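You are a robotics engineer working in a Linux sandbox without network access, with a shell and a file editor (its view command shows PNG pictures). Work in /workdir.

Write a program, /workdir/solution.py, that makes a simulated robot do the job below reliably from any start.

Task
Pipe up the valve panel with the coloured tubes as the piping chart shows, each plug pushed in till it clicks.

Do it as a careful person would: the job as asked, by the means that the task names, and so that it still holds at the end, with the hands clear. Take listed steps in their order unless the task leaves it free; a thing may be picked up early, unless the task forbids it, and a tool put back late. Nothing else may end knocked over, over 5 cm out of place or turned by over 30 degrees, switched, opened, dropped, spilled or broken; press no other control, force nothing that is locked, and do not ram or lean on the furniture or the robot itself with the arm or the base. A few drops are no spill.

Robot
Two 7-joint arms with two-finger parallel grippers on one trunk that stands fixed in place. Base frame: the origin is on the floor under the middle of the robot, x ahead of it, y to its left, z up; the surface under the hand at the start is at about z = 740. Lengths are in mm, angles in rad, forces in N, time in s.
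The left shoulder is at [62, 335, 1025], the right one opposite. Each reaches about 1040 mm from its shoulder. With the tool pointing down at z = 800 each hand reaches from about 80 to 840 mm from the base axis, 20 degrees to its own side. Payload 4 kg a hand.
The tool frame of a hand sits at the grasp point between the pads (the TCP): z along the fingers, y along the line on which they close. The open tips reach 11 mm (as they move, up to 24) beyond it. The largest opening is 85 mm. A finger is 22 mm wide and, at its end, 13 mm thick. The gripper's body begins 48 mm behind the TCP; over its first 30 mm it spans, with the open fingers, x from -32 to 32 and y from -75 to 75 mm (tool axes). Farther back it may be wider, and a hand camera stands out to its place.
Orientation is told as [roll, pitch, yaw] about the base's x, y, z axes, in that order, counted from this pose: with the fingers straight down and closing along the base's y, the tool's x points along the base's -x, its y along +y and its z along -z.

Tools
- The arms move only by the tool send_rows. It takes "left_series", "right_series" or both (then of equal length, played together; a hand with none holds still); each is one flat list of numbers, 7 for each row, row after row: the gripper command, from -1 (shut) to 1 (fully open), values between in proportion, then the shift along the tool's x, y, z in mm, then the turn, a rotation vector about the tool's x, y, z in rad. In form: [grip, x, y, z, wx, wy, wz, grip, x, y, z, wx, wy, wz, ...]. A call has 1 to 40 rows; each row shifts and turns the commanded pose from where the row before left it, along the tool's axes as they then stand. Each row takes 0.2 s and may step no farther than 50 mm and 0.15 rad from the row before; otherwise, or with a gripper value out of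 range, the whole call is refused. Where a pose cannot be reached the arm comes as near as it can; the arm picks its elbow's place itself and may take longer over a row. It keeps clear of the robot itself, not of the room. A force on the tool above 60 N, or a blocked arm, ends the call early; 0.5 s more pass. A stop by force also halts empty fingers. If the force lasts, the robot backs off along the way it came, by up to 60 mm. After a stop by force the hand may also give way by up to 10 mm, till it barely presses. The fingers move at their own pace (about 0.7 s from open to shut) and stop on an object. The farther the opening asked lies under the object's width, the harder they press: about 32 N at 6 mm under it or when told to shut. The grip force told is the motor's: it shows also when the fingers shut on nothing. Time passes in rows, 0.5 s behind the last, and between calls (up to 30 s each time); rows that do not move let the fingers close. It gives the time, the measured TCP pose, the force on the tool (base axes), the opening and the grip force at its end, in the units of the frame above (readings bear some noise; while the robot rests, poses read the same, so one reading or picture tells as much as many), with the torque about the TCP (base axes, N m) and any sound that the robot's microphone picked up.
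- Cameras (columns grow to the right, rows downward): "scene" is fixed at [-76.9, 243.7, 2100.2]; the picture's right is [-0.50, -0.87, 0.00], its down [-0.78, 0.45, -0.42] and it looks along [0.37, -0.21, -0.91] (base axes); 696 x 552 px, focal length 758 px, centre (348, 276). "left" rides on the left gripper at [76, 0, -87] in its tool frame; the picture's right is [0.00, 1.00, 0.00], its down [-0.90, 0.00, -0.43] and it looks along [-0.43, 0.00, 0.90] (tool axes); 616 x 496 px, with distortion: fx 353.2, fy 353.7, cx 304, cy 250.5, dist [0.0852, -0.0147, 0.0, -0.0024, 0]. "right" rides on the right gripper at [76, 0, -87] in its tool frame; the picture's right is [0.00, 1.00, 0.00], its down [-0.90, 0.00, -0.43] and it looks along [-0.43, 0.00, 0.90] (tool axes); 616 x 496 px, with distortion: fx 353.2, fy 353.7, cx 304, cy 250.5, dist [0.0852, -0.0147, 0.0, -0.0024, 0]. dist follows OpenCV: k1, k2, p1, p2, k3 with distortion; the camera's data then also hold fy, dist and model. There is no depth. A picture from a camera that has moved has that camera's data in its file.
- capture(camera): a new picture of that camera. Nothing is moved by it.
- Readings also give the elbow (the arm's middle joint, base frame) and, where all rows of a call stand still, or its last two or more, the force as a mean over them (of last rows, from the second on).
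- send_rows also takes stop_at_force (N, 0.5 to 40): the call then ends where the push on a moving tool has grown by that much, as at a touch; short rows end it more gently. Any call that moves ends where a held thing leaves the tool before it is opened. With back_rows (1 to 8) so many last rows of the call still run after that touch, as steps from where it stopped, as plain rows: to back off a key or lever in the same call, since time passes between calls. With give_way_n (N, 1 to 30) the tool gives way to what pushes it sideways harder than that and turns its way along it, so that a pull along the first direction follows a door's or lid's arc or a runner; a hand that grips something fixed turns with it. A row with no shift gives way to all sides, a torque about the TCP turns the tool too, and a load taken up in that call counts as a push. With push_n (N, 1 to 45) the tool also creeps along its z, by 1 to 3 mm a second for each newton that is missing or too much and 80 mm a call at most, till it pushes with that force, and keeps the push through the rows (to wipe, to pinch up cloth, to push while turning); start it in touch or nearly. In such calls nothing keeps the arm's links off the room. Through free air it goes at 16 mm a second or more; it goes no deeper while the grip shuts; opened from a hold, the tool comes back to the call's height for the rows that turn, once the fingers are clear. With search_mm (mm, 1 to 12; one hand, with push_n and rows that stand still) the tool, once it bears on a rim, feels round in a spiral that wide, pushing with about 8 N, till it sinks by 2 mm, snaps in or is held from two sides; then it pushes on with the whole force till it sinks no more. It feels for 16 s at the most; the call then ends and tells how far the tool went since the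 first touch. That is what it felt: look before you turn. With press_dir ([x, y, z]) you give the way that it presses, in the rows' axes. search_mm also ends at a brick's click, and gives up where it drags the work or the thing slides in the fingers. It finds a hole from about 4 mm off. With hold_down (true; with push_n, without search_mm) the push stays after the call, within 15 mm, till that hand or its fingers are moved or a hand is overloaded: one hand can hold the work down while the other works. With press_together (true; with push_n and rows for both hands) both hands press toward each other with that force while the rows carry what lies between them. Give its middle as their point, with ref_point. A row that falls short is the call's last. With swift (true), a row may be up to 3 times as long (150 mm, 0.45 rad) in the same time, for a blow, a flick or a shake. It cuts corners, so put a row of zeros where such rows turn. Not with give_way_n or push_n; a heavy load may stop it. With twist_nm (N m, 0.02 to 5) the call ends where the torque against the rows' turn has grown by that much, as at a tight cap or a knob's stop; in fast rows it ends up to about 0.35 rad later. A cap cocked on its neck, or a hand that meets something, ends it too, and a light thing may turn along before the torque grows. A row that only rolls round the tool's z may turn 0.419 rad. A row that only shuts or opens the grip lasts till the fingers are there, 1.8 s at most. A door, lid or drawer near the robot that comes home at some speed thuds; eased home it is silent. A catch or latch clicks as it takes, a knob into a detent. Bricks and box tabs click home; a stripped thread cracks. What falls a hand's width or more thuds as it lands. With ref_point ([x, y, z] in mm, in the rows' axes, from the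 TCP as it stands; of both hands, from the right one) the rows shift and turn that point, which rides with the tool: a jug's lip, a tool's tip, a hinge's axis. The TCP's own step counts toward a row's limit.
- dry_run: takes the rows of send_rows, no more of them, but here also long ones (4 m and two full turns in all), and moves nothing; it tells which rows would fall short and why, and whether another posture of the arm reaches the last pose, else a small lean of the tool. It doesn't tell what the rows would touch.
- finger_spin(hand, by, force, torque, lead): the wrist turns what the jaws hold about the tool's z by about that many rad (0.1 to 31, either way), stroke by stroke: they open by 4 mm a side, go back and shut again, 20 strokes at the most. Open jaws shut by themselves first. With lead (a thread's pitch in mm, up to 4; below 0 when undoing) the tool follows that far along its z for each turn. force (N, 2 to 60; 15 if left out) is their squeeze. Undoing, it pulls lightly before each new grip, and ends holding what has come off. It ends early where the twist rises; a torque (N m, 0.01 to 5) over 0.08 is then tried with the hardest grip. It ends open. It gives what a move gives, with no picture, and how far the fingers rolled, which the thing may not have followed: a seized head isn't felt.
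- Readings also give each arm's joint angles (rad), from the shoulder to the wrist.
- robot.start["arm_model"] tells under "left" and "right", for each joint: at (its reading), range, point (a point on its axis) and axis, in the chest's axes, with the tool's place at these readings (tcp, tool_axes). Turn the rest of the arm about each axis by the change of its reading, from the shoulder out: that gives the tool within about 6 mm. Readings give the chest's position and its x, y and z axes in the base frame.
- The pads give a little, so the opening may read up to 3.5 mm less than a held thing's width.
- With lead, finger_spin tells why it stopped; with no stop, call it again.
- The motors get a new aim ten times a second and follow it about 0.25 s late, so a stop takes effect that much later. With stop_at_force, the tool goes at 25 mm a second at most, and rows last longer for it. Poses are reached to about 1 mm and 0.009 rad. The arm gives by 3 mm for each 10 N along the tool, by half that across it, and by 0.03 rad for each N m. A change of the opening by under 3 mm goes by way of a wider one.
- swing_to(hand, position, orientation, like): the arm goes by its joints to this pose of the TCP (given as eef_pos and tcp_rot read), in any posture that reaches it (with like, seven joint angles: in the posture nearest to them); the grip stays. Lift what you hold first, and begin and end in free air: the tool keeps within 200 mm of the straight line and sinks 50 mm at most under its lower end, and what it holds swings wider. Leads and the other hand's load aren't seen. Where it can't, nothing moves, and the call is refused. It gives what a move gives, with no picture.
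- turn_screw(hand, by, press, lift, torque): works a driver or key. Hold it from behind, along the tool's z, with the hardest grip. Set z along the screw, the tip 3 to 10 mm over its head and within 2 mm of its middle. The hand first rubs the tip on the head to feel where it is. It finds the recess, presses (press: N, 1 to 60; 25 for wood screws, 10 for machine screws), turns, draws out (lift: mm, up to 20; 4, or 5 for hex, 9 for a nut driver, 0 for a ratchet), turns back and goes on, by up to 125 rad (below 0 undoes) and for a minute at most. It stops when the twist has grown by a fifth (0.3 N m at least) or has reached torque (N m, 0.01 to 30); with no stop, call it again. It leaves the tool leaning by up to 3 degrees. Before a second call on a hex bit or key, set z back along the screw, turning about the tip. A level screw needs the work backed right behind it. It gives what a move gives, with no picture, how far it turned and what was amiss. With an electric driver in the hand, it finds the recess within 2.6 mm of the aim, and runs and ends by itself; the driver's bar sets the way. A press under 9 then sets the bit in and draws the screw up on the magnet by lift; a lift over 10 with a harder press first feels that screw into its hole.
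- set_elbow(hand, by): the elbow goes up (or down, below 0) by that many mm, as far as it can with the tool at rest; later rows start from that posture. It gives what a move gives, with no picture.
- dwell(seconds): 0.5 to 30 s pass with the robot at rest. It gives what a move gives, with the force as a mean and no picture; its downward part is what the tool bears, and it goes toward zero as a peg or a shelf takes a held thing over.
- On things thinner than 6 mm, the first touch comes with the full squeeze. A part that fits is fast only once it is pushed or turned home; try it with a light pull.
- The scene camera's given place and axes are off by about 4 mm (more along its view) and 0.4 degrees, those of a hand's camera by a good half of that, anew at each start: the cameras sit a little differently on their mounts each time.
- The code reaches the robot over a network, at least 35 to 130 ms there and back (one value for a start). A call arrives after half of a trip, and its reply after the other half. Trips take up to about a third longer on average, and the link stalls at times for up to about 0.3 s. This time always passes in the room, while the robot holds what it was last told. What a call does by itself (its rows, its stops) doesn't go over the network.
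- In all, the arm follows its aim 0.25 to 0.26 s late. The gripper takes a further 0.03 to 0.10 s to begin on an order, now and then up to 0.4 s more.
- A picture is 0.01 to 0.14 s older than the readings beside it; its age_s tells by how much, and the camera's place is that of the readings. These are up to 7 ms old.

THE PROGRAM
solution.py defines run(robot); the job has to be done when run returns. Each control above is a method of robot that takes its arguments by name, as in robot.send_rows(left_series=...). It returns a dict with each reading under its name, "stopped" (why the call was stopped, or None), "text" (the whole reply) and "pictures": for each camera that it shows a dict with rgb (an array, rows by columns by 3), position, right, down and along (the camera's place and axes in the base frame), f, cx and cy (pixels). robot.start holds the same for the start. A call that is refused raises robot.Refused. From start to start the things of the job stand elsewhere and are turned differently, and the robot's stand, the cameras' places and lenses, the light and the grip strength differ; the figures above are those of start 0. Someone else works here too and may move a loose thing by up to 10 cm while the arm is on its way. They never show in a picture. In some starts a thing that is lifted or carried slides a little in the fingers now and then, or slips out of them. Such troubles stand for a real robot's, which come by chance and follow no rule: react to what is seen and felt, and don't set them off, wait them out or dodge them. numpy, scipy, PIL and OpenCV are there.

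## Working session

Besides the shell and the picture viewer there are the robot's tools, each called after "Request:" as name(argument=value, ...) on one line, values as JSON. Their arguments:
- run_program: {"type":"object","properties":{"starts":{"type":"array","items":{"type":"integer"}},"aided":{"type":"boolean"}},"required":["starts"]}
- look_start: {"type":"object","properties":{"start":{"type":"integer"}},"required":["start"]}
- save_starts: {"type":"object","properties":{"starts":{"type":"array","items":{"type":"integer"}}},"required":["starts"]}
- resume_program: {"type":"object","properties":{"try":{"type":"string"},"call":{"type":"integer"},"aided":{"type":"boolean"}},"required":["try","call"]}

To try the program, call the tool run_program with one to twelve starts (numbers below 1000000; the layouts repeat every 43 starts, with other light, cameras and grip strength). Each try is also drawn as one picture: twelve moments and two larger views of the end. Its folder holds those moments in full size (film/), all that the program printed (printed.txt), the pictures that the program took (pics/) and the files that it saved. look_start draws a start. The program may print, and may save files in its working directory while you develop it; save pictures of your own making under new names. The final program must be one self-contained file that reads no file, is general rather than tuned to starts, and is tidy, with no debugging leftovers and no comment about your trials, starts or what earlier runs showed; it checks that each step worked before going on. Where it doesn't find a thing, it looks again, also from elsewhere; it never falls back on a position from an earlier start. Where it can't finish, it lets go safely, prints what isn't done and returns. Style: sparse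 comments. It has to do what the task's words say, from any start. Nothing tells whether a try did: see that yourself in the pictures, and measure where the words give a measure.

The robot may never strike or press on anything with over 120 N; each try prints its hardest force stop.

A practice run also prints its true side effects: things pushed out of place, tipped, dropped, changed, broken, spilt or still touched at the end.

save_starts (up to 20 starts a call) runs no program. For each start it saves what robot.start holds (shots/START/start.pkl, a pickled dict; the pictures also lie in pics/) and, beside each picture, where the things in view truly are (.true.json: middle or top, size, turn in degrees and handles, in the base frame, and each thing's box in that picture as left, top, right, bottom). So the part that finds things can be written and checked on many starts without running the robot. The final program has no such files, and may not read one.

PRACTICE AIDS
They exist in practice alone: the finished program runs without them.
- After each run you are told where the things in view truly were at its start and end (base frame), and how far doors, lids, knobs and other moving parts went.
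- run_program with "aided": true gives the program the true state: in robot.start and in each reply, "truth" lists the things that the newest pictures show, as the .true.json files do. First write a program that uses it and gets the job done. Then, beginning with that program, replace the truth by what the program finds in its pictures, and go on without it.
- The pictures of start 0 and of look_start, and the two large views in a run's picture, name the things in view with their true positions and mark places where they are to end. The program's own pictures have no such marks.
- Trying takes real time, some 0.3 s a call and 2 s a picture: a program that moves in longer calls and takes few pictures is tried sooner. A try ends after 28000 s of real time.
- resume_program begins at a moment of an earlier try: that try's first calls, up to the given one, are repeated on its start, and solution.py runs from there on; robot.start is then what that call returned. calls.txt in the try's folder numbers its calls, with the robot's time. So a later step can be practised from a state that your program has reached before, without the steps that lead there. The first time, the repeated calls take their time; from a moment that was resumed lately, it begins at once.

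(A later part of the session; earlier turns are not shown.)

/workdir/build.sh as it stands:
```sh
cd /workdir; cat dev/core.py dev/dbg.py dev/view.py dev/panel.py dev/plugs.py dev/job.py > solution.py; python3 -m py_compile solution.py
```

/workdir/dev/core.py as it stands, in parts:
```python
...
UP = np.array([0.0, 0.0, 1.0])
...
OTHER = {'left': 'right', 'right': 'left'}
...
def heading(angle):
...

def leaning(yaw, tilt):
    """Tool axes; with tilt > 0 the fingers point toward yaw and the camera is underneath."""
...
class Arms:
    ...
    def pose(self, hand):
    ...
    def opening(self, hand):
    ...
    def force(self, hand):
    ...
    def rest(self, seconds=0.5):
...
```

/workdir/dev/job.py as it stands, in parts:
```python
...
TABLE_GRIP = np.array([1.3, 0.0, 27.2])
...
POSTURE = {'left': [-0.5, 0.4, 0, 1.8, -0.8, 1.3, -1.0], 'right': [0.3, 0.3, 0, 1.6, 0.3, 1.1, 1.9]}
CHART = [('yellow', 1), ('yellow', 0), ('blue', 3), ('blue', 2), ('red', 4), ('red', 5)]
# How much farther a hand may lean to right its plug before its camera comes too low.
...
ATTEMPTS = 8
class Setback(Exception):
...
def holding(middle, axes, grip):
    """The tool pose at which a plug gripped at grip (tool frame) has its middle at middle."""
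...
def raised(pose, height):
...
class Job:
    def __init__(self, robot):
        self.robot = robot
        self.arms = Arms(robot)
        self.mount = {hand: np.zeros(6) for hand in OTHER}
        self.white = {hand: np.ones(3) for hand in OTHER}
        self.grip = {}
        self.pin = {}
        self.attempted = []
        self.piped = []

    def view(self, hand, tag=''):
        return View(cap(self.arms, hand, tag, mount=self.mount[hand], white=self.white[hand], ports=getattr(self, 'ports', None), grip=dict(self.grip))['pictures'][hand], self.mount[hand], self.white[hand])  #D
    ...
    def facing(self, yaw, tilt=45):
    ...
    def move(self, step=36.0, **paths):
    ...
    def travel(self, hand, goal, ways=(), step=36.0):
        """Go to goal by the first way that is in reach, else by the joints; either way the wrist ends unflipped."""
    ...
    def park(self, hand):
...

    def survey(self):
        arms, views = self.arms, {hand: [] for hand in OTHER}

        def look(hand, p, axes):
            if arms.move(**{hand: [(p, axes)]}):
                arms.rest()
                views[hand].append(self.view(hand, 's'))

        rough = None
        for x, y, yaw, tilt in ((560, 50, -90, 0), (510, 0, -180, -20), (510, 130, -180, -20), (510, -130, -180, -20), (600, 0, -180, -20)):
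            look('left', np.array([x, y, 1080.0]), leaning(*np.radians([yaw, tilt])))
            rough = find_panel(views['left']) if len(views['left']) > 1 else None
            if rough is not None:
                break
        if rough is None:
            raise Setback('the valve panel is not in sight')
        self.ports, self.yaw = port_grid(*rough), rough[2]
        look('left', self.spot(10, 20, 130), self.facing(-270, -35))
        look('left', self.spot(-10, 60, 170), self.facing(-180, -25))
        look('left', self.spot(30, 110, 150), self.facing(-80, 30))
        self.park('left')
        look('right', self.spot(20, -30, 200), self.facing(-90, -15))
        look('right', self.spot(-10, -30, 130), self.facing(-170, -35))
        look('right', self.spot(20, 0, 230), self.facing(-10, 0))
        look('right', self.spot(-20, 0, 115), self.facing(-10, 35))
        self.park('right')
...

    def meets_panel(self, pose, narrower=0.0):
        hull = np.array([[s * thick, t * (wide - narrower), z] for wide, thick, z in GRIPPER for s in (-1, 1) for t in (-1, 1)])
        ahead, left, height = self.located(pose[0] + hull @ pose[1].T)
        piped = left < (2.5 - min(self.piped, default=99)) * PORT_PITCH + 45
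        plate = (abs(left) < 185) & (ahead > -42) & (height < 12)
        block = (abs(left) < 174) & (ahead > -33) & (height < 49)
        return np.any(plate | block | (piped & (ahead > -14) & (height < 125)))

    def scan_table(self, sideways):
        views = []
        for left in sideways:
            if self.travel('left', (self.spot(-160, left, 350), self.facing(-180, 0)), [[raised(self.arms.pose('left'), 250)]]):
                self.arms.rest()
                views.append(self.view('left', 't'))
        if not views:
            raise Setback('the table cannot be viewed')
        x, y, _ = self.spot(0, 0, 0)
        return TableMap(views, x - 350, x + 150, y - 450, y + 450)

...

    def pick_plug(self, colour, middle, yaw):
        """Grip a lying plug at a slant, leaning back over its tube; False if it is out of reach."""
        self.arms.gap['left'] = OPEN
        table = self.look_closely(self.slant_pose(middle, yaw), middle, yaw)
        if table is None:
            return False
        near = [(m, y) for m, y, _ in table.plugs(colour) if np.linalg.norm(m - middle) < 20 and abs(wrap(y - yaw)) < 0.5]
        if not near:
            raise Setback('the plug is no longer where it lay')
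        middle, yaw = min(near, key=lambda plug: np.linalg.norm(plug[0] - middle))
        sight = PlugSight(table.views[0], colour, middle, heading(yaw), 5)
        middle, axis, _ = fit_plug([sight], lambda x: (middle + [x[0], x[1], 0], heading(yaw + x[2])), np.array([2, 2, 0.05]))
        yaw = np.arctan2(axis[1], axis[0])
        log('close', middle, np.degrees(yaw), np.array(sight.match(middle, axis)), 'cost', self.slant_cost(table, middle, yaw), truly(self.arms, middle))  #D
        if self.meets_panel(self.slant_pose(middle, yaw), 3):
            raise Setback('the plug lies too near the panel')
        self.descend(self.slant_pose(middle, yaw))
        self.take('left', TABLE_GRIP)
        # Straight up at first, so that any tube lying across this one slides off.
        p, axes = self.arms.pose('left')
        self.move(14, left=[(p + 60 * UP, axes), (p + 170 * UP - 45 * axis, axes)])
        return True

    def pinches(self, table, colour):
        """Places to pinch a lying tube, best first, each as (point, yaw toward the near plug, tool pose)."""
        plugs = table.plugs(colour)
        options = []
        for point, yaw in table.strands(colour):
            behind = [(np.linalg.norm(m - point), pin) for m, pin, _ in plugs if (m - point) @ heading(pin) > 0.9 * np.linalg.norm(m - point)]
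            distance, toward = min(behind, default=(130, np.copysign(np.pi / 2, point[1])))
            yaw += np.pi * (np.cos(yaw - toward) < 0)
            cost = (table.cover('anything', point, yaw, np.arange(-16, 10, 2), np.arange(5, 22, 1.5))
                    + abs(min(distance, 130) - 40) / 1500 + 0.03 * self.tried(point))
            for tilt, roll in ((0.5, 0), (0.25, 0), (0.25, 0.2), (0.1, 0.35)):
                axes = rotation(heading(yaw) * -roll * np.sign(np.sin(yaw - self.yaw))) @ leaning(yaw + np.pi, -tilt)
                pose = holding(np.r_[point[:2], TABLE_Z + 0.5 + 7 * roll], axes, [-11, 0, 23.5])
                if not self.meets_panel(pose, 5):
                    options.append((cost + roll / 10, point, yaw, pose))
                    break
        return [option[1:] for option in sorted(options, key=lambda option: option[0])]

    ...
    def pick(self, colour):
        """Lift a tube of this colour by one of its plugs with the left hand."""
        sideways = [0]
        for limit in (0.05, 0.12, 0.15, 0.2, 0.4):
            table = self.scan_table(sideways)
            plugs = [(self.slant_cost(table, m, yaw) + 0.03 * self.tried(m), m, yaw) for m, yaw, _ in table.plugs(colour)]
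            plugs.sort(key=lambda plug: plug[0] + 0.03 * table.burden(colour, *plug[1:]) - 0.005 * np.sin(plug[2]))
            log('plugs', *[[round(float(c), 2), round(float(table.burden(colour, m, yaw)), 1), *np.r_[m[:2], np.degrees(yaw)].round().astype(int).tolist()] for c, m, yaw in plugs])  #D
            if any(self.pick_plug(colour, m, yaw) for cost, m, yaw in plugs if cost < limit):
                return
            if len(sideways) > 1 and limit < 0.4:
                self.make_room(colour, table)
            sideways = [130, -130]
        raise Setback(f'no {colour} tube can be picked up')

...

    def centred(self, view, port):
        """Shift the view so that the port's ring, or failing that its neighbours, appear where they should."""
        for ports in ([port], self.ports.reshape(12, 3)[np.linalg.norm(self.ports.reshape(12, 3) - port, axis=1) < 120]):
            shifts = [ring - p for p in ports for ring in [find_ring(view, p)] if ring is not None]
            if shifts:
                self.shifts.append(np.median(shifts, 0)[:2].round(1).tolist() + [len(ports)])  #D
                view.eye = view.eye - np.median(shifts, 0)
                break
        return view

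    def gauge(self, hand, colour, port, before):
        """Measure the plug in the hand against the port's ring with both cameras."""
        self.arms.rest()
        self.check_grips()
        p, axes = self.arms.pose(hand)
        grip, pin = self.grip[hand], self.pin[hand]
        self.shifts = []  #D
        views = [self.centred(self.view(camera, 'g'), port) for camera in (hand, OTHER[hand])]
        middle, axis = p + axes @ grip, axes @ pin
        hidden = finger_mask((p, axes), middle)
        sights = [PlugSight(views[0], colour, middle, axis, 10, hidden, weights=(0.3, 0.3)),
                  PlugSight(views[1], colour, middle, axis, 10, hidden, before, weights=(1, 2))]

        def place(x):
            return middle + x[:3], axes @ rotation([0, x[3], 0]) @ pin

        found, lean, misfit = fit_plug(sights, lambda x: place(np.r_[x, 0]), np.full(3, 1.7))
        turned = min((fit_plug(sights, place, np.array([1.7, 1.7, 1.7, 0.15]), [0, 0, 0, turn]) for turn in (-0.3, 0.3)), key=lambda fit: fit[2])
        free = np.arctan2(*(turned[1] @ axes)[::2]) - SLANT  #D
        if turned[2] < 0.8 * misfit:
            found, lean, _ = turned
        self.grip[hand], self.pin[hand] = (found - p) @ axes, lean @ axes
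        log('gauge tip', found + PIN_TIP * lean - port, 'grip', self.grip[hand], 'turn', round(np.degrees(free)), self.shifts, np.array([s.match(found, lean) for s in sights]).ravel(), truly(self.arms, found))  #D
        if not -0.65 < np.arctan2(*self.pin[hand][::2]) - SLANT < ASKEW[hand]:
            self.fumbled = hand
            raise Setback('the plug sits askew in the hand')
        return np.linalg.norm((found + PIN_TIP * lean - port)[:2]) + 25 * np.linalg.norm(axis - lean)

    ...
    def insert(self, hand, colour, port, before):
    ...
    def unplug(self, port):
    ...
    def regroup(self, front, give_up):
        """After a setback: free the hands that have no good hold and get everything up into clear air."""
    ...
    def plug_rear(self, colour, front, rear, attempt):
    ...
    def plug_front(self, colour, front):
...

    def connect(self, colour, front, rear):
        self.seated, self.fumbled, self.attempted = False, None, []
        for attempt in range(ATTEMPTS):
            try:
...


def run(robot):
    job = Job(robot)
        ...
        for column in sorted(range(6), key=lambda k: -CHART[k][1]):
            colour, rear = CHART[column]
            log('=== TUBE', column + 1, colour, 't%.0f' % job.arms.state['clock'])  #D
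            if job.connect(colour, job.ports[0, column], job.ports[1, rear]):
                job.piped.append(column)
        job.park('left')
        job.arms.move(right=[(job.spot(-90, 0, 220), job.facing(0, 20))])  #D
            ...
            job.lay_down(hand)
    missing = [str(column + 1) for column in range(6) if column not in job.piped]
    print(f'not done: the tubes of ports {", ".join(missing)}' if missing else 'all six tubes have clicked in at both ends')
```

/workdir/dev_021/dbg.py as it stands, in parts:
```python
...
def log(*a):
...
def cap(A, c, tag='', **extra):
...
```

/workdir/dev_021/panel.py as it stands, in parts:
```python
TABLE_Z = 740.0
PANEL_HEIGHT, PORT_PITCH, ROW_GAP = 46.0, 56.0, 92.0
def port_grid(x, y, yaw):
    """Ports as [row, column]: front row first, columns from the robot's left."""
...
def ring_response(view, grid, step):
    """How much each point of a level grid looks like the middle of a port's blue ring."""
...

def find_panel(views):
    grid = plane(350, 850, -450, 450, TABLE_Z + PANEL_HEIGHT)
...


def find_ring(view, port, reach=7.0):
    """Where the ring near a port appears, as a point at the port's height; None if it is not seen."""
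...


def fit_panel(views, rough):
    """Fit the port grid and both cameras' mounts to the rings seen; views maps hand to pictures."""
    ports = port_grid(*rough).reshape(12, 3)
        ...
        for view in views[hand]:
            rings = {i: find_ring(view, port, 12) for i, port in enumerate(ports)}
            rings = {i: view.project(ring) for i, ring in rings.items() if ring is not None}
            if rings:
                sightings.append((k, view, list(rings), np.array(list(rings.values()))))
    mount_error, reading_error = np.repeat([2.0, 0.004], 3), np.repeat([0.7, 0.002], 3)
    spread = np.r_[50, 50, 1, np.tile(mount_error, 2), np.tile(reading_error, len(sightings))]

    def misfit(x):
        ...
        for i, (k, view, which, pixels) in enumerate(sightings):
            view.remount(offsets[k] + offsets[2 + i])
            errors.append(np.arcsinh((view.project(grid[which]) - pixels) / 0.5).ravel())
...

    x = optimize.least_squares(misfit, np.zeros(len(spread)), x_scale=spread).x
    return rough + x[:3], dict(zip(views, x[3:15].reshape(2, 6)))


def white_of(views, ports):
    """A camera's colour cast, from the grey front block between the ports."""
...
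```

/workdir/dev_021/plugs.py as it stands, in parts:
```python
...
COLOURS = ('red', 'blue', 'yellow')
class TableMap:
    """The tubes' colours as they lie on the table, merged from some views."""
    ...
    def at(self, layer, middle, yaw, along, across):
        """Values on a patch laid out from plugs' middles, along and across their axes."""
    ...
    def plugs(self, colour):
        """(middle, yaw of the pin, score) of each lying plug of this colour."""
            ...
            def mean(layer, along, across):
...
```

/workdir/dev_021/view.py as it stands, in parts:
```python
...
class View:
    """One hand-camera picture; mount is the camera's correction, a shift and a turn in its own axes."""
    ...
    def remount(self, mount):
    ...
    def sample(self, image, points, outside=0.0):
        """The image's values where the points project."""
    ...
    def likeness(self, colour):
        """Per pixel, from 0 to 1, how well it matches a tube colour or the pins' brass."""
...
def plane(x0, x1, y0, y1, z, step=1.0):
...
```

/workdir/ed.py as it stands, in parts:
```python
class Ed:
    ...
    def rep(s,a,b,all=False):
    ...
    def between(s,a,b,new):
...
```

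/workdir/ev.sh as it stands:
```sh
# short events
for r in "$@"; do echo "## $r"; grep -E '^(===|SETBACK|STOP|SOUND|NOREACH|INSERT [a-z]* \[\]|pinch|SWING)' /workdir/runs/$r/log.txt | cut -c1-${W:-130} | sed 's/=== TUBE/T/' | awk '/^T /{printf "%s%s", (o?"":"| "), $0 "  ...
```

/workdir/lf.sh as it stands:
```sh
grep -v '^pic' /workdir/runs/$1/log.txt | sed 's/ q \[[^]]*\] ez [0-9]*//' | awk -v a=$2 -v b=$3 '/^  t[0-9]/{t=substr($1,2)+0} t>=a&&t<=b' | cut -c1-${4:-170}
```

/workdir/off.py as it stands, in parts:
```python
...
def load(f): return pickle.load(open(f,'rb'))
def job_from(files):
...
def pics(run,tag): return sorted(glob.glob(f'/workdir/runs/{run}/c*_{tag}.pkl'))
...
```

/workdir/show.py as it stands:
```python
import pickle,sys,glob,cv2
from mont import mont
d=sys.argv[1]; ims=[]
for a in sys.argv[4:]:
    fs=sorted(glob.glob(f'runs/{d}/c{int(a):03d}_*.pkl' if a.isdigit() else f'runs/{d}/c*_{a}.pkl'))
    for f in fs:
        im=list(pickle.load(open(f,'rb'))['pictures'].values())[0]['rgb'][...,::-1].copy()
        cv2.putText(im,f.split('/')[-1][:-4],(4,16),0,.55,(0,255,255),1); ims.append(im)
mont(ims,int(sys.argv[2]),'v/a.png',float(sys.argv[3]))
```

```bash
cd /workdir; grep -n '^pic' runs/021_start15/log.txt | head -14 | tr '\n' ' '; python3 show.py 021_start15 3 0.85 1 3 4 5 10 11; sh lf.sh 021_start15 60 110 150 | head -60
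```

```text
7:pic c001_left_s 10:pic c002_left_s 13:pic c003_left_s 16:pic c004_left_s 19:pic c005_left_s 23:pic c006_right_s 26:pic c007_right_s 29:pic c008_right_s 32:pic c009_right_s 38:pic c010_left_t 42:pic c011_left_p 53:pic c012_left_h 54:pic c013_right_h 58:pic c014_left_h   t61.8 r [488.4, 27.7, 855.0] [-6, 35] F [-0.4, 0.3, -0.2] o 24.1
  t62.9 l [480.9, 330.1, 1079.1] [-80, 45] F [0.25, 0.37, -0.18] o 23.8
  t68.2 r [500.8, -418.9, 1082.3] [-20, 25] F [-0.6, -0.9, 0.5] o 24.1
panel [553.26, 29.5, 0.07] [3.13, 0.27, -3.38, -0.05, 0.05, 0.14] [0.3, 1.18, 3.53, -0.09, -0.08, 0.04] [5, 4]
=== TUBE 6 red t68
  t75.7 l [347.9, 15.8, 1089.2] [-176, 0] F [-0.3, 0.5, 0.1] o 23.8
  t76.9 l [348.1, 16.1, 1089.4] [-176, 0] F [0.04, -0.1, -0.12] o 23.8
plugs [0.0, 0.2, 388, 116, 84] [0.0, 0.7, 366, -173, 268] [inf, 0.0, 421, -21, 260]
  t82.4 l [380.5, 51.6, 833.2] [-96, -45] F [-0.2, 0.7, 0.3] o 23.8
  t83.5 l [380.3, 51.1, 833.6] [-96, -45] F [0.08, 0.05, 0.03] o 23.8
close [387.79, 115.65, 746.5] 86.01 [0.95, 0.79] cost 0.0 TRUE [0.2, -0.6, -0.5] tilt 90
  t85.9 l [386.2, 94.7, 780.2] [-94, -45] F [0.5, -0.3, -0.1] o 23.8
  t87.8 l [385.8, 95.2, 765.4] [-95, -45] F [-0.1, -0.4, -0.7] o 23.8 stopped in row 6 (left hand): the force on the tool changed by as much as was as
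touch 0.59
  t88.6 l [385.4, 95.2, 765.4] [-94, -45] F [0.1, -0.6, -0.1] o 23.8
  t89.6 l [387.0, 95.7, 765.8] [-94, -45] F [-0.22, -0.26, 0.22] o 14.7
  t93.8 l [383.0, 49.3, 935.7] [-94, -45] F [-0.9, 0.0, 0.4] o 14.7
  t98.4 l [396.4, 142.3, 1063.4] [-76, 33] F [-0.1, 0.5, -1.1] o 14.7
  t103.0 r [306.2, 57.1, 920.3] [4, 45] F [-0.4, 0.1, 0.6] o 44.1
  t104.6 l [396.4, 141.9, 1063.5] [-76, 33] F [0.11, 0.02, -0.32] o 14.7
hanging [421.75, 77.85, 840.06] tilt 15 [0.61, 0.8] [0.0, 0.68] TRUE [5.3, -3.9, -1.1] tilt 4
  t107.2 r [361.9, 12.4, 908.8] [4, 45] F [-0.8, 0.2, 0.7] o 44.1
  t108.3 l [396.4, 141.9, 1063.5] [-76, 33] F [-0.05, 0.28, -0.31] o 14.7
hanging [410.25, 77.91, 838.69] tilt 2 [0.91, 0.92] [0.17, 0.73] TRUE [-0.3, 0.1, -1.7] tilt 2
```

View /workdir/v/a.png

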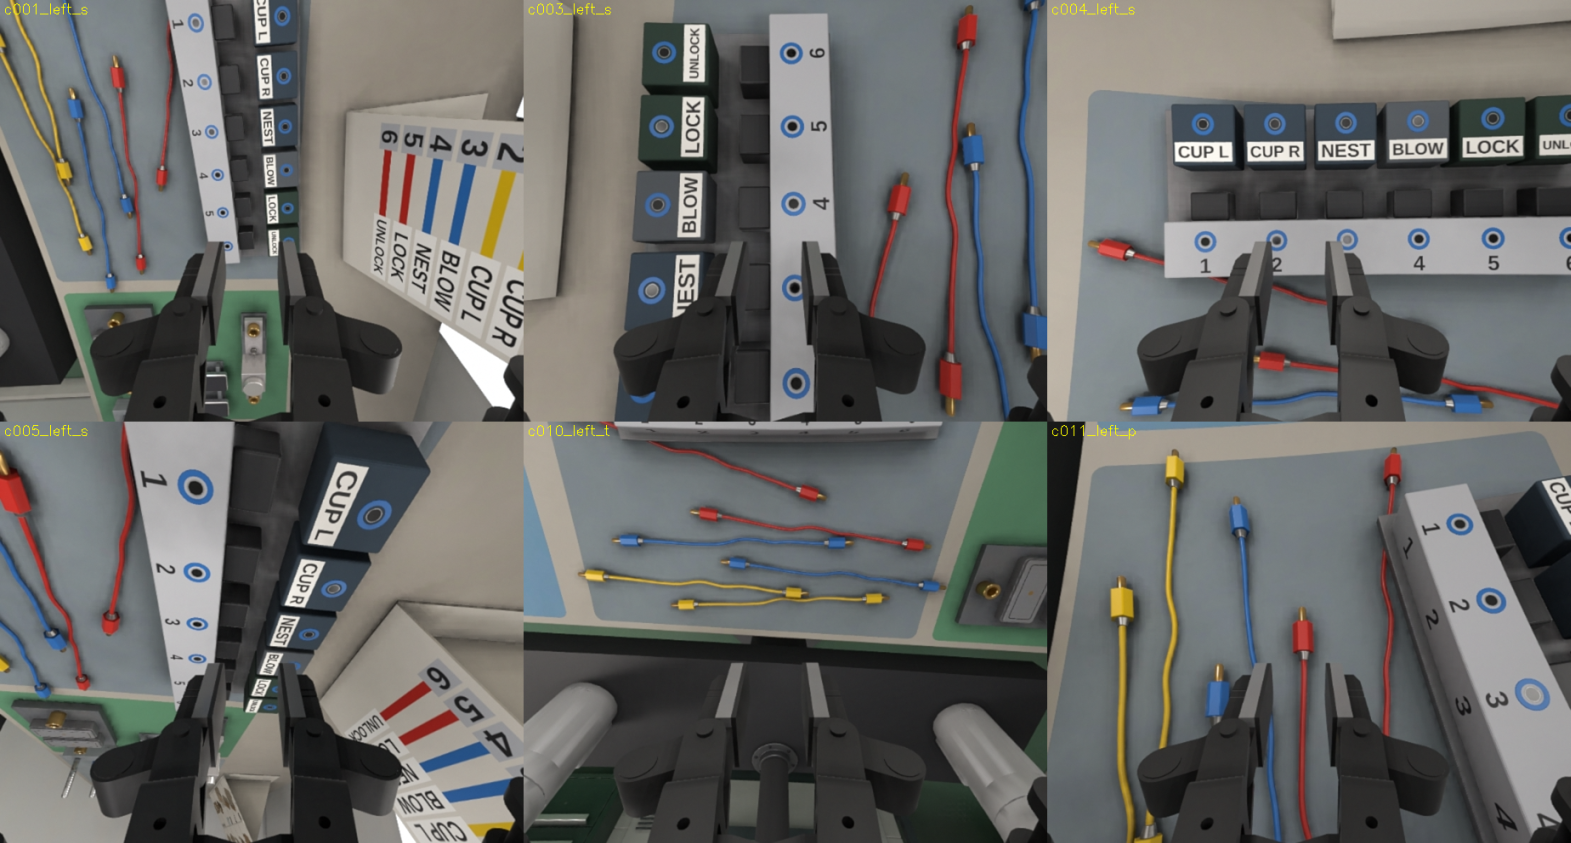

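```bash
cd /workdir; sh ev.sh 021_start15 | head -20; awk '/=== TUBE 5/{f=1} f' runs/021_start15/log.txt | grep -v '^pic' | sed 's/ q \[[^]]*\] ez [0-9]*//' | head -62 | cut -c1-150
```

```text
## 021_start15
| T 6 red t68 | 
SOUND INJECT left (0, 'bring')
SETBACK t123 the left hand has no plug [6.4, 13.0]
| T 5 red t233 | 
pinch [431.37, 18.3, 746.5] 3.2 shift [-33.46, 29.67, -0.0]
STOP t300 stopped in row 6 (left hand): the held thing left the tool; the commanded pose is now the measured one
SOUND t300 heard: thud
SWING t300 left [-0.553, 0.915, -1.356, 1.85, 0.29, 0.808, 1.126]
SETBACK t312 the left hand has no plug [0.0, 24.1]
SETBACK t386 no plug hangs still under the hand [13.0, 44.1]
SETBACK t431 the plug sits askew in the hand [12.5, 13.1]
NOREACH left [393.0, 118.0, 860.0] [-87.0, 54.0] left hand would fall short: row 4, 5, 6, 7 (row 4: joint 4 at its end (1 is at th
NOREACH left [399.0, 118.0, 864.0] [-86.0, 48.0] left hand would fall short: row 4, 5, 6 (row 4: joint 4 at its end (1 is at the s
INSERT left []
INSERT left []
INSERT left []
INSERT left []
INSERT left []
INSERT left []
=== TUBE 5 red t233
  t238.3 l [346.7, 15.9, 1091.8] [-176, 0] F [-0.3, 0.5, -0.8] o 23.9
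  t239.4 l [346.8, 15.8, 1091.7] [-176, 0] F [-0.01, 0.19, 0.02] o 23.9
plugs [inf, 0.0, 421, -19, 260]
  t242.5 l [339.4, 144.4, 1088.6] [-176, 0] F [-0.2, 0.1, -0.1] o 23.9
  t243.6 l [339.4, 143.9, 1088.5] [-176, 0] F [0.15, -0.07, 0.06] o 23.9
  t246.9 l [355.4, -114.4, 1090.1] [-176, 0] F [-0.1, 0.8, -0.6] o 23.9
  t248.0 l [355.6, -114.0, 1090.5] [-176, 0] F [0.09, 0.13, -0.12] o 23.9
plugs [inf, 0.0, 423, -20, 256]
  t255.0 l [441.7, 56.4, 834.7] [-285, -14] F [0.2, 0.9, 1.0] o 14.1
  t256.1 l [442.0, 56.4, 835.2] [-285, -14] F [-0.14, 0.1, -0.05] o 14.1
  t258.6 l [428.5, 14.1, 779.7] [-285, -14] F [-0.3, 0.2, 0.7] o 14.1
  t260.5 l [429.0, 13.7, 766.6] [-285, -14] F [0.2, -0.4, 0.6] o 14.1 stopped in row 6 (left hand): the force on the tool changed by as much as was as
touch 0.61
  t261.3 l [428.8, 13.9, 768.3] [-285, -14] F [-1.2, 0.2, -0.2] o 14.1
  t262.3 l [430.3, 14.1, 768.2] [-285, -15] F [0.16, 0.54, 1.91] o 3.2
pinch [431.37, 18.3, 746.5] 3.2 shift [-33.46, 29.67, -0.0]
  t265.4 l [396.1, 42.9, 771.4] [-285, -14] F [-0.3, -0.3, 0.9] o 3.2
  t266.4 l [396.1, 42.9, 771.4] [-285, -14] F [-0.23, -0.03, 0.01] o 13.9
  t269.6 l [406.3, 88.2, 942.0] [-285, -14] F [0.3, -0.3, -0.3] o 13.9
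  t274.6 l [340.1, 145.1, 1088.6] [-176, 0] F [-0.8, 0.8, 1.1] o 13.9
  t275.7 l [340.1, 145.0, 1088.6] [-176, 0] F [-0.1, -0.04, 0.08] o 13.9
  t279.0 l [355.6, -116.1, 1088.3] [-176, 0] F [0.0, -0.7, 0.8] o 13.9
  t280.1 l [355.9, -115.7, 1088.4] [-176, 0] F [-0.06, 0.11, -0.09] o 13.9
plugs [0.08, 0.0, 375, 1, 240]
  t287.0 l [407.6, 58.9, 836.3] [-300, -45] F [-0.3, 0.7, -0.4] o 23.9
  t288.1 l [407.3, 58.8, 836.7] [-299, -45] F [0.08, -0.23, 0.14] o 23.9
close [373.27, -0.54, 746.5] -120.4 [0.96, 0.73] cost 0.098903336 TRUE [-9.3, -64.5, -0.5] tilt 90
  t290.4 l [383.9, 17.0, 778.9] [-301, -45] F [-0.5, -0.2, 0.7] o 23.9
  t292.3 l [382.5, 16.2, 764.2] [-301, -45] F [0.3, -0.7, 0.4] o 23.9 stopped in row 6 (left hand): the force on the tool changed by as much as was as
touch -0.61
  t293.2 l [382.6, 17.4, 766.2] [-301, -45] F [0.6, 0.6, -0.3] o 23.9
  t294.4 l [382.6, 17.4, 766.2] [-301, -45] F [0.11, 0.11, -0.34] o 14.7
  t298.5 l [408.6, 59.9, 933.0] [-301, -45] F [2.2, 4.6, -6.1] o 14.7
STOP t300 stopped in row 6 (left hand): the held thing left the tool; the commanded pose is now the measured one
SOUND t300 heard: thud
  t300.5 l [400.3, 50.8, 952.4] [-288, -40] F [-0.8, -2.1, 0.4] o 0.0 heard: thud stopped in row 6 (left hand): the held thing left the tool; the comm
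SWING t300 left [-0.553, 0.915, -1.356, 1.85, 0.29, 0.808, 1.126]
  t303.0 l [401.1, 51.1, 1059.4] [-287, -40] F [-0.2, -0.1, -0.2] o 0.0
  t311.6 l [394.6, 139.6, 1064.3] [-76, 33] F [-0.7, 0.2, 0.5] o 0.0
SETBACK t312 the left hand has no plug [0.0, 24.1]
  t312.7 l [394.8, 139.6, 1064.0] [-76, 33] F [-0.14, -0.21, 0.0] o 23.9
  t314.8 l [388.3, 164.0, 1101.4] [-76, 33] F [1.4, -0.3, -0.2] o 23.9
  t315.6 r [501.1, -420.9, 1078.2] [-20, 25] F [-0.07, -0.24, -0.04] o 24.1
  t317.7 r [483.0, -413.6, 1120.4] [-20, 25] F [-0.3, 0.3, 1.1] o 24.1
  t320.5 l [480.3, 329.8, 1080.1] [-80, 45] F [1.3, 0.3, -0.1] o 23.9
  t322.6 r [498.1, -420.3, 1079.0] [-20, 25] F [0.6, 0.0, -0.3] o 24.1
  t327.2 l [348.6, 14.6, 1090.7] [-176, 0] F [-0.3, 0.5, 1.0] o 23.9
  t328.3 l [348.8, 15.0, 1090.7] [-176, 0] F [-0.02, 0.16, 0.0] o 23.9
plugs [0.1, 0.6, 327, -6, 232] [inf, 0.0, 463, 244, 68]
  t331.5 l [339.3, 146.7, 1089.3] [-176, 0] F [-0.6, -0.6, -0.8] o 23.9
  t332.6 l [339.4, 146.5, 1089.4] [-176, 0] F [-0.03, 0.17, 0.2] o 23.9
  t335.9 l [357.5, -115.0, 1090.6] [-176, 0] F [-0.5, 0.0, 0.1] o 23.9
  t337.0 l [357.4, -114.7, 1091.0] [-176, 0] F [-0.13, -0.01, 0.25] o 23.9
plugs [0.12, 0.8, 328, -6, 232] [inf, 0.0, 463, 244, 68]
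  t344.3 l [367.2, 45.4, 834.1] [-308, -45] F [-0.3, 1.0, 0.9] o 23.9
  t345.4 l [367.4, 45.7, 834.5] [-308, -45] F [-0.23, 0.06, 0.07] o 23.9
close [327.4, -6.79, 746.5] -127.17 [0.94, 0.74] cost 0.13084833 TRUE [-38.4, -5.2, -0.5] tilt 90
  t347.8 l [339.0, 8.9, 777.4] [-307, -45] F [0.9, -0.9, 0.5] o 23.9
  t349.5 l [338.7, 8.1, 768.9] [-307, -45] F [0.9, -0.1, 1.4] o 23.9 stopped in row 6 (left hand): the force on the tool changed by as much as was ask
touch 4.09
  t350.7 l [338.7, 8.2, 768.9] [-307, -45] F [0.3, 0.2, 2.2] o 23.9 stopped in row 3 (left hand): the force on the tool changed by as much as was aske
```

```bash
cd /workdir; cat runs/019_*/log.txt runs/020_*/log.txt | grep '^gauge' | python3 -c "
import sys,re,collections
C=collections.Counter()
for l in sys.stdin:
    m=re.search(r'turn -?\d+ (\[.*?\]\]|\[\])',l); s=eval(m.group(1)); C[tuple(min(x[2],2) for x in s)]+=1
print(C)"; cat runs/021_start15/log.txt | grep '^gauge' | python3 -c "
import sys,re,collections
C=collections.Counter()
for l in sys.stdin:
    m=re.search(r'turn -?\d+ (\[.*?\]\]|\[\])',l); s=eval(m.group(1)); C[tuple(min(x[2],2) for x in s)]+=1
print(C)"
```

```text
Counter({(1, 1): 158, (1, 2): 30, (2, 1): 21})
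Counter({(): 119, (2,): 41, (1, 1): 3, (1,): 1})
```

```bash
cd /workdir; cat > /tmp/e.py <<'EOF'
import sys; sys.path.insert(0,'/workdir')
from ed import Ed
with Ed('panel.py') as e:
    e.between("def find_panel(views)","def find_ring",'''def plug_response(view, grid, colour):
    """How much each point of a level grid looks like a port with a plug of this colour in it."""
    paint = view.sample(view.likeness(colour), grid + 14 * UP).astype(np.float32)
    return 0.08 * cv2.morphologyEx(paint, cv2.MORPH_OPEN, cv2.getStructuringElement(cv2.MORPH_ELLIPSE, (9, 9)))


def find_panel(views, plugs):
    """The panel's x, y and yaw, or None; plugs tells for each port the colour of the plug in it, if any."""
    grid = plane(300, 850, -450, 450, TABLE_Z + PANEL_HEIGHT)
    maps, peaks = {}, {}
    for plug in set(plugs):
        layers = [plug_response(v, grid, plug) if plug else ndimage.maximum_filter(ring_response(v, grid, 1.0), 5) for v in views]
        maps[plug] = smooth = ndimage.gaussian_filter(np.max(layers, 0), 3 if plug else 2)
        peaks[plug] = grid[(smooth == ndimage.maximum_filter(smooth, 15)) & (smooth > 0.025)][:, :2]
    best, found = 0, None
    for yaw in np.radians(np.arange(-45, 45.1, 0.5)):
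        layout = port_grid(0, 0, yaw).reshape(12, 3)[:, :2]
        middles = np.vstack([peaks[plug] - offset for plug, offset in zip(plugs, layout)])
        score = sum(np.minimum(ndimage.map_coordinates(maps[plug], (middles + offset - grid[0, 0, :2]).T, order=1), 0.08)
                    for plug, offset in zip(plugs, layout))
        if len(score) and score.max() > best:
            best, found = score.max(), np.r_[middles[score.argmax()], yaw]
    if found is None:
        return None
    seen = [maps[plug][tuple((port - grid[0, 0])[:2].astype(int))] > 0.03 if plug else any(find_ring(v, port, 12) is not None for v in views)
            for plug, port in zip(plugs, port_grid(*found).reshape(12, 3))]
    return found if sum(seen) >= 11 else None


''')
    e.rep('''def fit_panel(views, rough):
    """Fit the port grid and both cameras' mounts to the rings seen; views maps hand to pictures."""''',
'''def fit_panel(views, rough, plugs, mounts):
    """Fit the port grid and both cameras' mounts to the rings of the free ports; views maps hand to pictures."""''')
    e.rep("for i, port in enumerate(ports)}","for i, port in enumerate(ports) if not plugs[i]}")
    e.rep("sightings.append((k, view,","sightings.append((k, view,")
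    e.rep("""    spread = np.r_[50, 50, 1, np.tile""","""    known = np.array([mounts[hand] for hand in views])
    spread = np.r_[10, 10, 0.05, np.tile""")
    e.rep("view.remount(offsets[k] + offsets[2 + i])","view.remount(known[k] + offsets[k] + offsets[2 + i])")
    e.rep("dict(zip(views, x[3:15].reshape(2, 6)))","dict(zip(views, known + x[3:15].reshape(2, 6)))")
with Ed('job.py') as e:
    e.rep("        self.piped = []\n","        self.piped = []\n        self.plugs = np.full((2, 6), None)\n")
    e.between("    def survey(self):","        look('left', self.spot(10, 20, 130)",'''    def look(self, hand, p, axes):
        """A list with the view from this pose, empty if the hand cannot get there."""
        if not self.travel(hand, (p, axes), [[raised(self.arms.pose(hand), 250)]] if p[2] > TABLE_Z + 250 else []):
            return []
        self.arms.rest()
        return [self.view(hand, 's')]

    def search_panel(self, views):
        """Add views from above until the panel is found in them, and take that as its place."""
        for x, y, yaw, tilt in ((560, 50, -90, 0), (510, 0, -180, -20), (510, 130, -180, -20), (510, -130, -180, -20), (600, 0, -180, -20)):
            views += self.look('left', np.array([x, y, 1080.0]), leaning(*np.radians([yaw, tilt])))
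            panel = find_panel(views, self.plugs.ravel()) if len(views) > 1 else None
            if panel is not None:
                return self.place_panel(panel)
        raise Setback('the valve panel is not in sight')

    def place_panel(self, panel):
        self.panel, self.ports, self.yaw = panel, port_grid(*panel), panel[2]

    def follow_panel(self):
        """Make sure that the panel still stands where it did, else find it anew."""
        views = self.look('left', self.spot(-20, 0, 340), self.facing(-180, -20))
        seen = [any(find_ring(view, port, 6) is not None for view in views) for port in self.ports[np.equal(self.plugs, None)]]
        log('FOLLOW', sum(seen), len(seen), self.plugs.ravel().tolist())  #D
        if np.mean(seen) < 0.5:
            self.search_panel(views)
            views += self.look('left', self.spot(-10, 60, 220), self.facing(-180, -25))
            self.place_panel(fit_panel({'left': views, 'right': []}, self.panel, self.plugs.ravel(), self.mount)[0])
            log('SOUND MOVED', self.panel)  #D

    def survey(self):
        """Find the panel and measure it, together with both cameras' mounts, from several sides."""
        views = {hand: [] for hand in OTHER}
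        self.search_panel(views['left'])
@@''')
    e.between("@@","    def meets_panel",'''        for hand, poses in SURVEY.items():
            for spot, lean in poses:
                if self.arms.move(**{hand: [(self.spot(*spot), self.facing(*lean))]}):
                    self.arms.rest()
                    views[hand].append(self.view(hand, 's'))
            self.park(hand)
        panel, self.mount = fit_panel(views, self.panel, self.plugs.ravel(), self.mount)
        self.place_panel(panel)
        self.white = {hand: white_of(views[hand], self.ports) for hand in OTHER}
        log('panel', panel, self.mount['left'] * [1, 1, 1, 57, 57, 57], self.mount['right'] * [1, 1, 1, 57, 57, 57], [len(v) for v in views.values()])  #D

''')
    e.rep("CHART = [","""# Where each hand views the panel from: (ahead, left, height), (yaw, tilt).
SURVEY = {'left': [((10, 20, 130), (-270, -35)), ((-10, 60, 170), (-180, -25)), ((30, 110, 150), (-80, 30))],
          'right': [((20, -30, 200), (-90, -15)), ((-10, -30, 130), (-170, -35)), ((20, 0, 230), (-10, 0)), ((-20, 0, 115), (-10, 35))]}
CHART = [""")
    e.between("        views = []\n        for left in sideways:","        if not views:",'''        views = [view for left in sideways for view in self.look('left', self.spot(-160, left, 350), self.facing(-180, 0))]
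''')
    e.rep("""        if not self.travel(hand, (p, axes), [[raised(self.arms.pose(hand), 250)]] if p[2] > TABLE_Z + 250 else []):""",
          """        if not self.travel(hand, (p, axes), [[raised(self.arms.pose(hand), 250)]]):""")
    # pinned tubes
    e.rep("def pick_plug(self, colour, middle, yaw):","def pick_plug(self, colour, middle, yaw, corner):")
    e.between("        # Straight up at first","        return True\n\n    def pinches",'''        p, axes = self.arms.pose('left')
        if corner:
            # The tube may lie under that corner of the panel: draw it out sideways.
            spots = self.spot(-170, 225 * corner, 70), self.spot(-250, 260 * corner, 190)
            self.arms.move(14, left=[(p + 45 * UP, axes)] + [holding(spot, axes, TABLE_GRIP) for spot in spots])
            p = self.arms.pose('left')[0]
            log('SOUND CORNER', corner, self.arms.force('left'))  #D
        # Straight up at first, so that any tube lying across this one slides off.
        self.move(14, left=[raised((p, axes), 85), raised((p - 45 * axis, axes), 195)])
''')
    e.rep('''    def pinches(self''','''    def corner_on(self, table, colour):
        """The side, 1 for the left or -1, on which a tube of this colour runs up to the panel's plate; else 0."""
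        across = np.arange(-180, 181, 2)
        touching = table.at(table.layers[colour], self.spot(-39, 0, 0), np.array(self.yaw), [0], across) > 0.5
        return np.sign(across[touching].sum())

    def pinches(self''')
    e.rep("self.pick_plug(colour, m, yaw) for","self.pick_plug(colour, m, yaw, self.corner_on(table, colour)) for")
    # ring check
    e.between("    def centred(self","    def gauge",'''    def centre(self, view, port):
        """Shift the view so that the port's ring (giving 2), or else its neighbours' (1), appear where they should."""
        for certainty, ports in ((2, [port]), (1, self.ports[np.linalg.norm(self.ports - port, axis=2) < 120])):
            shifts = [ring - p for p in ports for ring in [find_ring(view, p)] if ring is not None]
            if shifts:
                self.shifts.append(np.median(shifts, 0)[:2].round(1).tolist() + [len(ports)])  #D
                view.eye = view.eye - np.median(shifts, 0)
                return certainty
        return 0

''')
    e.rep("""        views = [self.centred(self.view(camera, 'g'), port) for camera in (hand, OTHER[hand])]
""","""        views = [self.view(camera, 'g') for camera in (hand, OTHER[hand])]
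        if sum(self.centre(view, port) for view in views) < 2:
            self.fumbled = hand
            raise Setback('the port is not where it was')
""")
    e.between("    def connect(self","def run(robot)",'''    def connect(self, column):
        colour, valve = CHART[column]
        self.seated, self.fumbled, self.attempted = False, None, []
        for attempt in range(ATTEMPTS):
            try:
                self.plugs[1, valve] = colour if self.seated else None
                if not self.grip:
                    self.follow_panel()
                front, rear = self.ports[0, column], self.ports[1, valve]
                if self.seated and 'right' not in self.grip:
                    self.unplug(rear)
                if not self.seated:
                    self.plug_rear(colour, front, rear, attempt)
                self.plug_front(colour, front)
                self.plugs[0, column] = self.plugs[1, valve] = colour
                return
            except (Setback, self.robot.Refused) as setback:
                log('SETBACK t%.0f' % self.arms.state['clock'], setback, [self.arms.opening(h) for h in OTHER])  #D
                cap(self.arms, 'scene', 'x')  #D
                print(f'{colour} tube, attempt {attempt + 1}: {setback}')
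                self.regroup(self.ports[0, column], attempt % 4 == 3)
                if attempt >= 3 and self.arms.state['clock'] > 1500: raise Setback('debug time limit')  #D
        self.plugs[1, valve] = colour if self.seated else None


''')
    e.rep("""            colour, rear = CHART[column]
            log('=== TUBE', column + 1, colour, 't%.0f' % job.arms.state['clock'])  #D
            if job.connect(colour, job.ports[0, column], job.ports[1, rear]):
                job.piped.append(column)
""","""            log('=== TUBE', column + 1, CHART[column][0], 't%.0f' % job.arms.state['clock'])  #D
            job.connect(column)
""")
    e.rep("if column not in job.piped]","if not job.plugs[0, column]]")
    e.rep("        self.piped = []\n","")
    e.rep("piped = left < (2.5 - min(self.piped, default=99)) * PORT_PITCH + 45","piped = left < (2.5 - min(np.flatnonzero(self.plugs[0]), default=99)) * PORT_PITCH + 45")
EOF
python3 /tmp/e.py; sh build.sh; grep -n "piped" dev/job.py
cat > /tmp/t.py <<'EOF'
import sys; sys.path.insert(0,'/workdir')
from off import *
import time
for run in ['019_start11','019_start13','019_start2','019_start3','019_start4','020_start5','020_start6','020_start9','020_start10','020_start12','020_start14','021_start15','021_start16','021_start17']:
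    fs=pics(run,'s'); rs=[load(f) for f in fs]; V={h:[View(r['pictures'][h]) for r in rs if h in r['pictures']] for h in OTHER}
    t=time.time(); rough=find_panel(V['left'][:2],[None]*12); t=time.time()-t
    old=[l for l in open(f'/workdir/runs/{run}/log.txt') if l.startswith('panel')][0].split(']')[0]
    new=fit_panel(V,rough,[None]*12,{h:np.zeros(6) for h in OTHER})[0] if rough is not None else None
    f=pics(run,'t')[0]; J,rs=job_from([f]); x,y,_=J.spot(0,0,0); T=TableMap([J.view('left')],x-350,x+150,y-450,y+450)
    print(run,np.round(rough,3),'%.1fs'%t,np.round(new,3),old,[J.corner_on(T,c) for c in COLOURS],flush=True)
EOF
python3 /tmp/t.py
```

```text
186:        piped = left < (2.5 - min(np.flatnonzero(self.plugs[0]), default=99)) * PORT_PITCH + 45
189:        return np.any(plate | block | (piped & (ahead > -14) & (height < 125)))
019_start11 [ 6.61504e+02 -7.79900e+00 -1.70000e-02] 2.3s [ 6.61548e+02 -1.01030e+01 -1.10000e-02] panel [661.55, -10.1, -0.01 [np.int64(-1), np.int64(0), np.int64(0)]
019_start13 [ 5.50402e+02 -4.14460e+01 -5.20000e-02] 2.2s [ 5.50182e+02 -4.21310e+01 -3.50000e-02] panel [550.18, -42.13, -0.04 [np.int64(0), np.int64(0), np.int64(0)]
019_start2 [ 6.48482e+02 -1.38070e+01 -1.70000e-02] 2.0s [ 6.48647e+02 -1.50670e+01 -3.00000e-03] panel [648.65, -15.07, -0.0 [np.int64(1), np.int64(0), np.int64(0)]
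019_start3 [5.89731e+02 8.24050e+01 9.00000e-03] 2.0s [5.89045e+02 8.49980e+01 1.20000e-02] panel [589.04, 85.0, 0.01 [np.int64(0), np.int64(0), np.int64(0)]
019_start4 [ 5.40265e+02 -6.60200e+00  9.00000e-03] 2.1s [ 5.36653e+02 -6.84500e+00  1.60000e-02] panel [536.66, -6.85, 0.02 [np.int64(0), np.int64(0), np.int64(0)]
020_start5 [ 5.98251e+02 -2.98050e+01  2.60000e-02] 2.1s [ 5.9676e+02 -2.9837e+01  4.7000e-02] panel [596.75, -29.83, 0.05 [np.int64(0), np.int64(0), np.int64(0)]
020_start6 [ 6.48346e+02 -1.21450e+02 -7.00000e-02] 1.9s [ 6.48783e+02 -1.24048e+02 -6.80000e-02] panel [648.78, -124.05, -0.07 [np.int64(0), np.int64(0), np.int64(0)]
020_start9 [ 5.95265e+02 -2.02000e+00 -4.40000e-02] 2.3s [ 5.92728e+02 -2.79800e+00 -2.20000e-02] panel [592.72, -2.8, -0.02 [np.int64(0), np.int64(0), np.int64(0)]
020_start10 [5.5522e+02 5.0407e+01 9.0000e-03] 2.2s [5.53802e+02 5.13170e+01 1.20000e-02] panel [553.8, 51.32, 0.01 [np.int64(-1), np.int64(0), np.int64(0)]
020_start12 [ 6.47541e+02 -1.56292e+02 -5.20000e-02] 2.3s [ 6.46846e+02 -1.58554e+02 -4.50000e-02] panel [646.85, -158.56, -0.05 [np.int64(0), np.int64(0), np.int64(0)]
020_start14 [ 6.46623e+02  4.25240e+01 -8.70000e-02] 2.0s [ 6.46044e+02  4.38480e+01 -7.10000e-02] panel [646.04, 43.86, -0.07 [np.int64(0), np.int64(0), np.int64(0)]
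021_start15 [5.53786e+02 3.26520e+01 6.10000e-02] 2.2s [5.53258e+02 2.95060e+01 7.00000e-02] panel [553.26, 29.5, 0.07 [np.int64(1), np.int64(0), np.int64(0)]
021_start16 [ 6.62246e+02 -1.96000e+01 -9.00000e-03] 2.0s [ 6.60222e+02 -2.20590e+01  6.00000e-03] panel [660.22, -22.06, 0.01 [np.int64(0), np.int64(0), np.int64(0)]
021_start17 [6.06735e+02 5.19800e+01 4.40000e-02] 1.4s [6.05431e+02 4.82410e+01 6.00000e-02] panel [605.43, 48.24, 0.06 [np.int64(0), np.int64(0), np.int64(0)]
```

```bash
cd /workdir; cat > /tmp/t.py <<'EOF'
import sys; sys.path.insert(0,'/workdir')
from off import *
ims=[]
for run in ['019_start11','019_start2','020_start10','021_start15','019_start13','020_start12']:
    f=pics(run,'t')[0]; J,rs=job_from([f]); v=J.view('left')
    a,l=np.meshgrid(np.arange(0,-110,-.4),np.arange(280,-280,-.4),indexing='ij')
    P=J.spot(0,0,3)+a[...,None]*heading(J.yaw)+l[...,None]*heading(J.yaw+np.pi/2)
    im=np.stack([v.sample(v.rgb[...,k],P) for k in (2,1,0)],-1).clip(0,255).astype(np.uint8).copy()
    for x in (-180,180): cv2.drawMarker(im,(int((280-x)/.4),int(36/.4)),(0,255,0),0,8,1)
    cv2.putText(im,run,(600,20),0,.6,(0,255,255),1); ims.append(im)
cv2.imwrite('/workdir/v/a.png',np.vstack(ims))
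EOF
python3 /tmp/t.py
```

```text
(no output)
```

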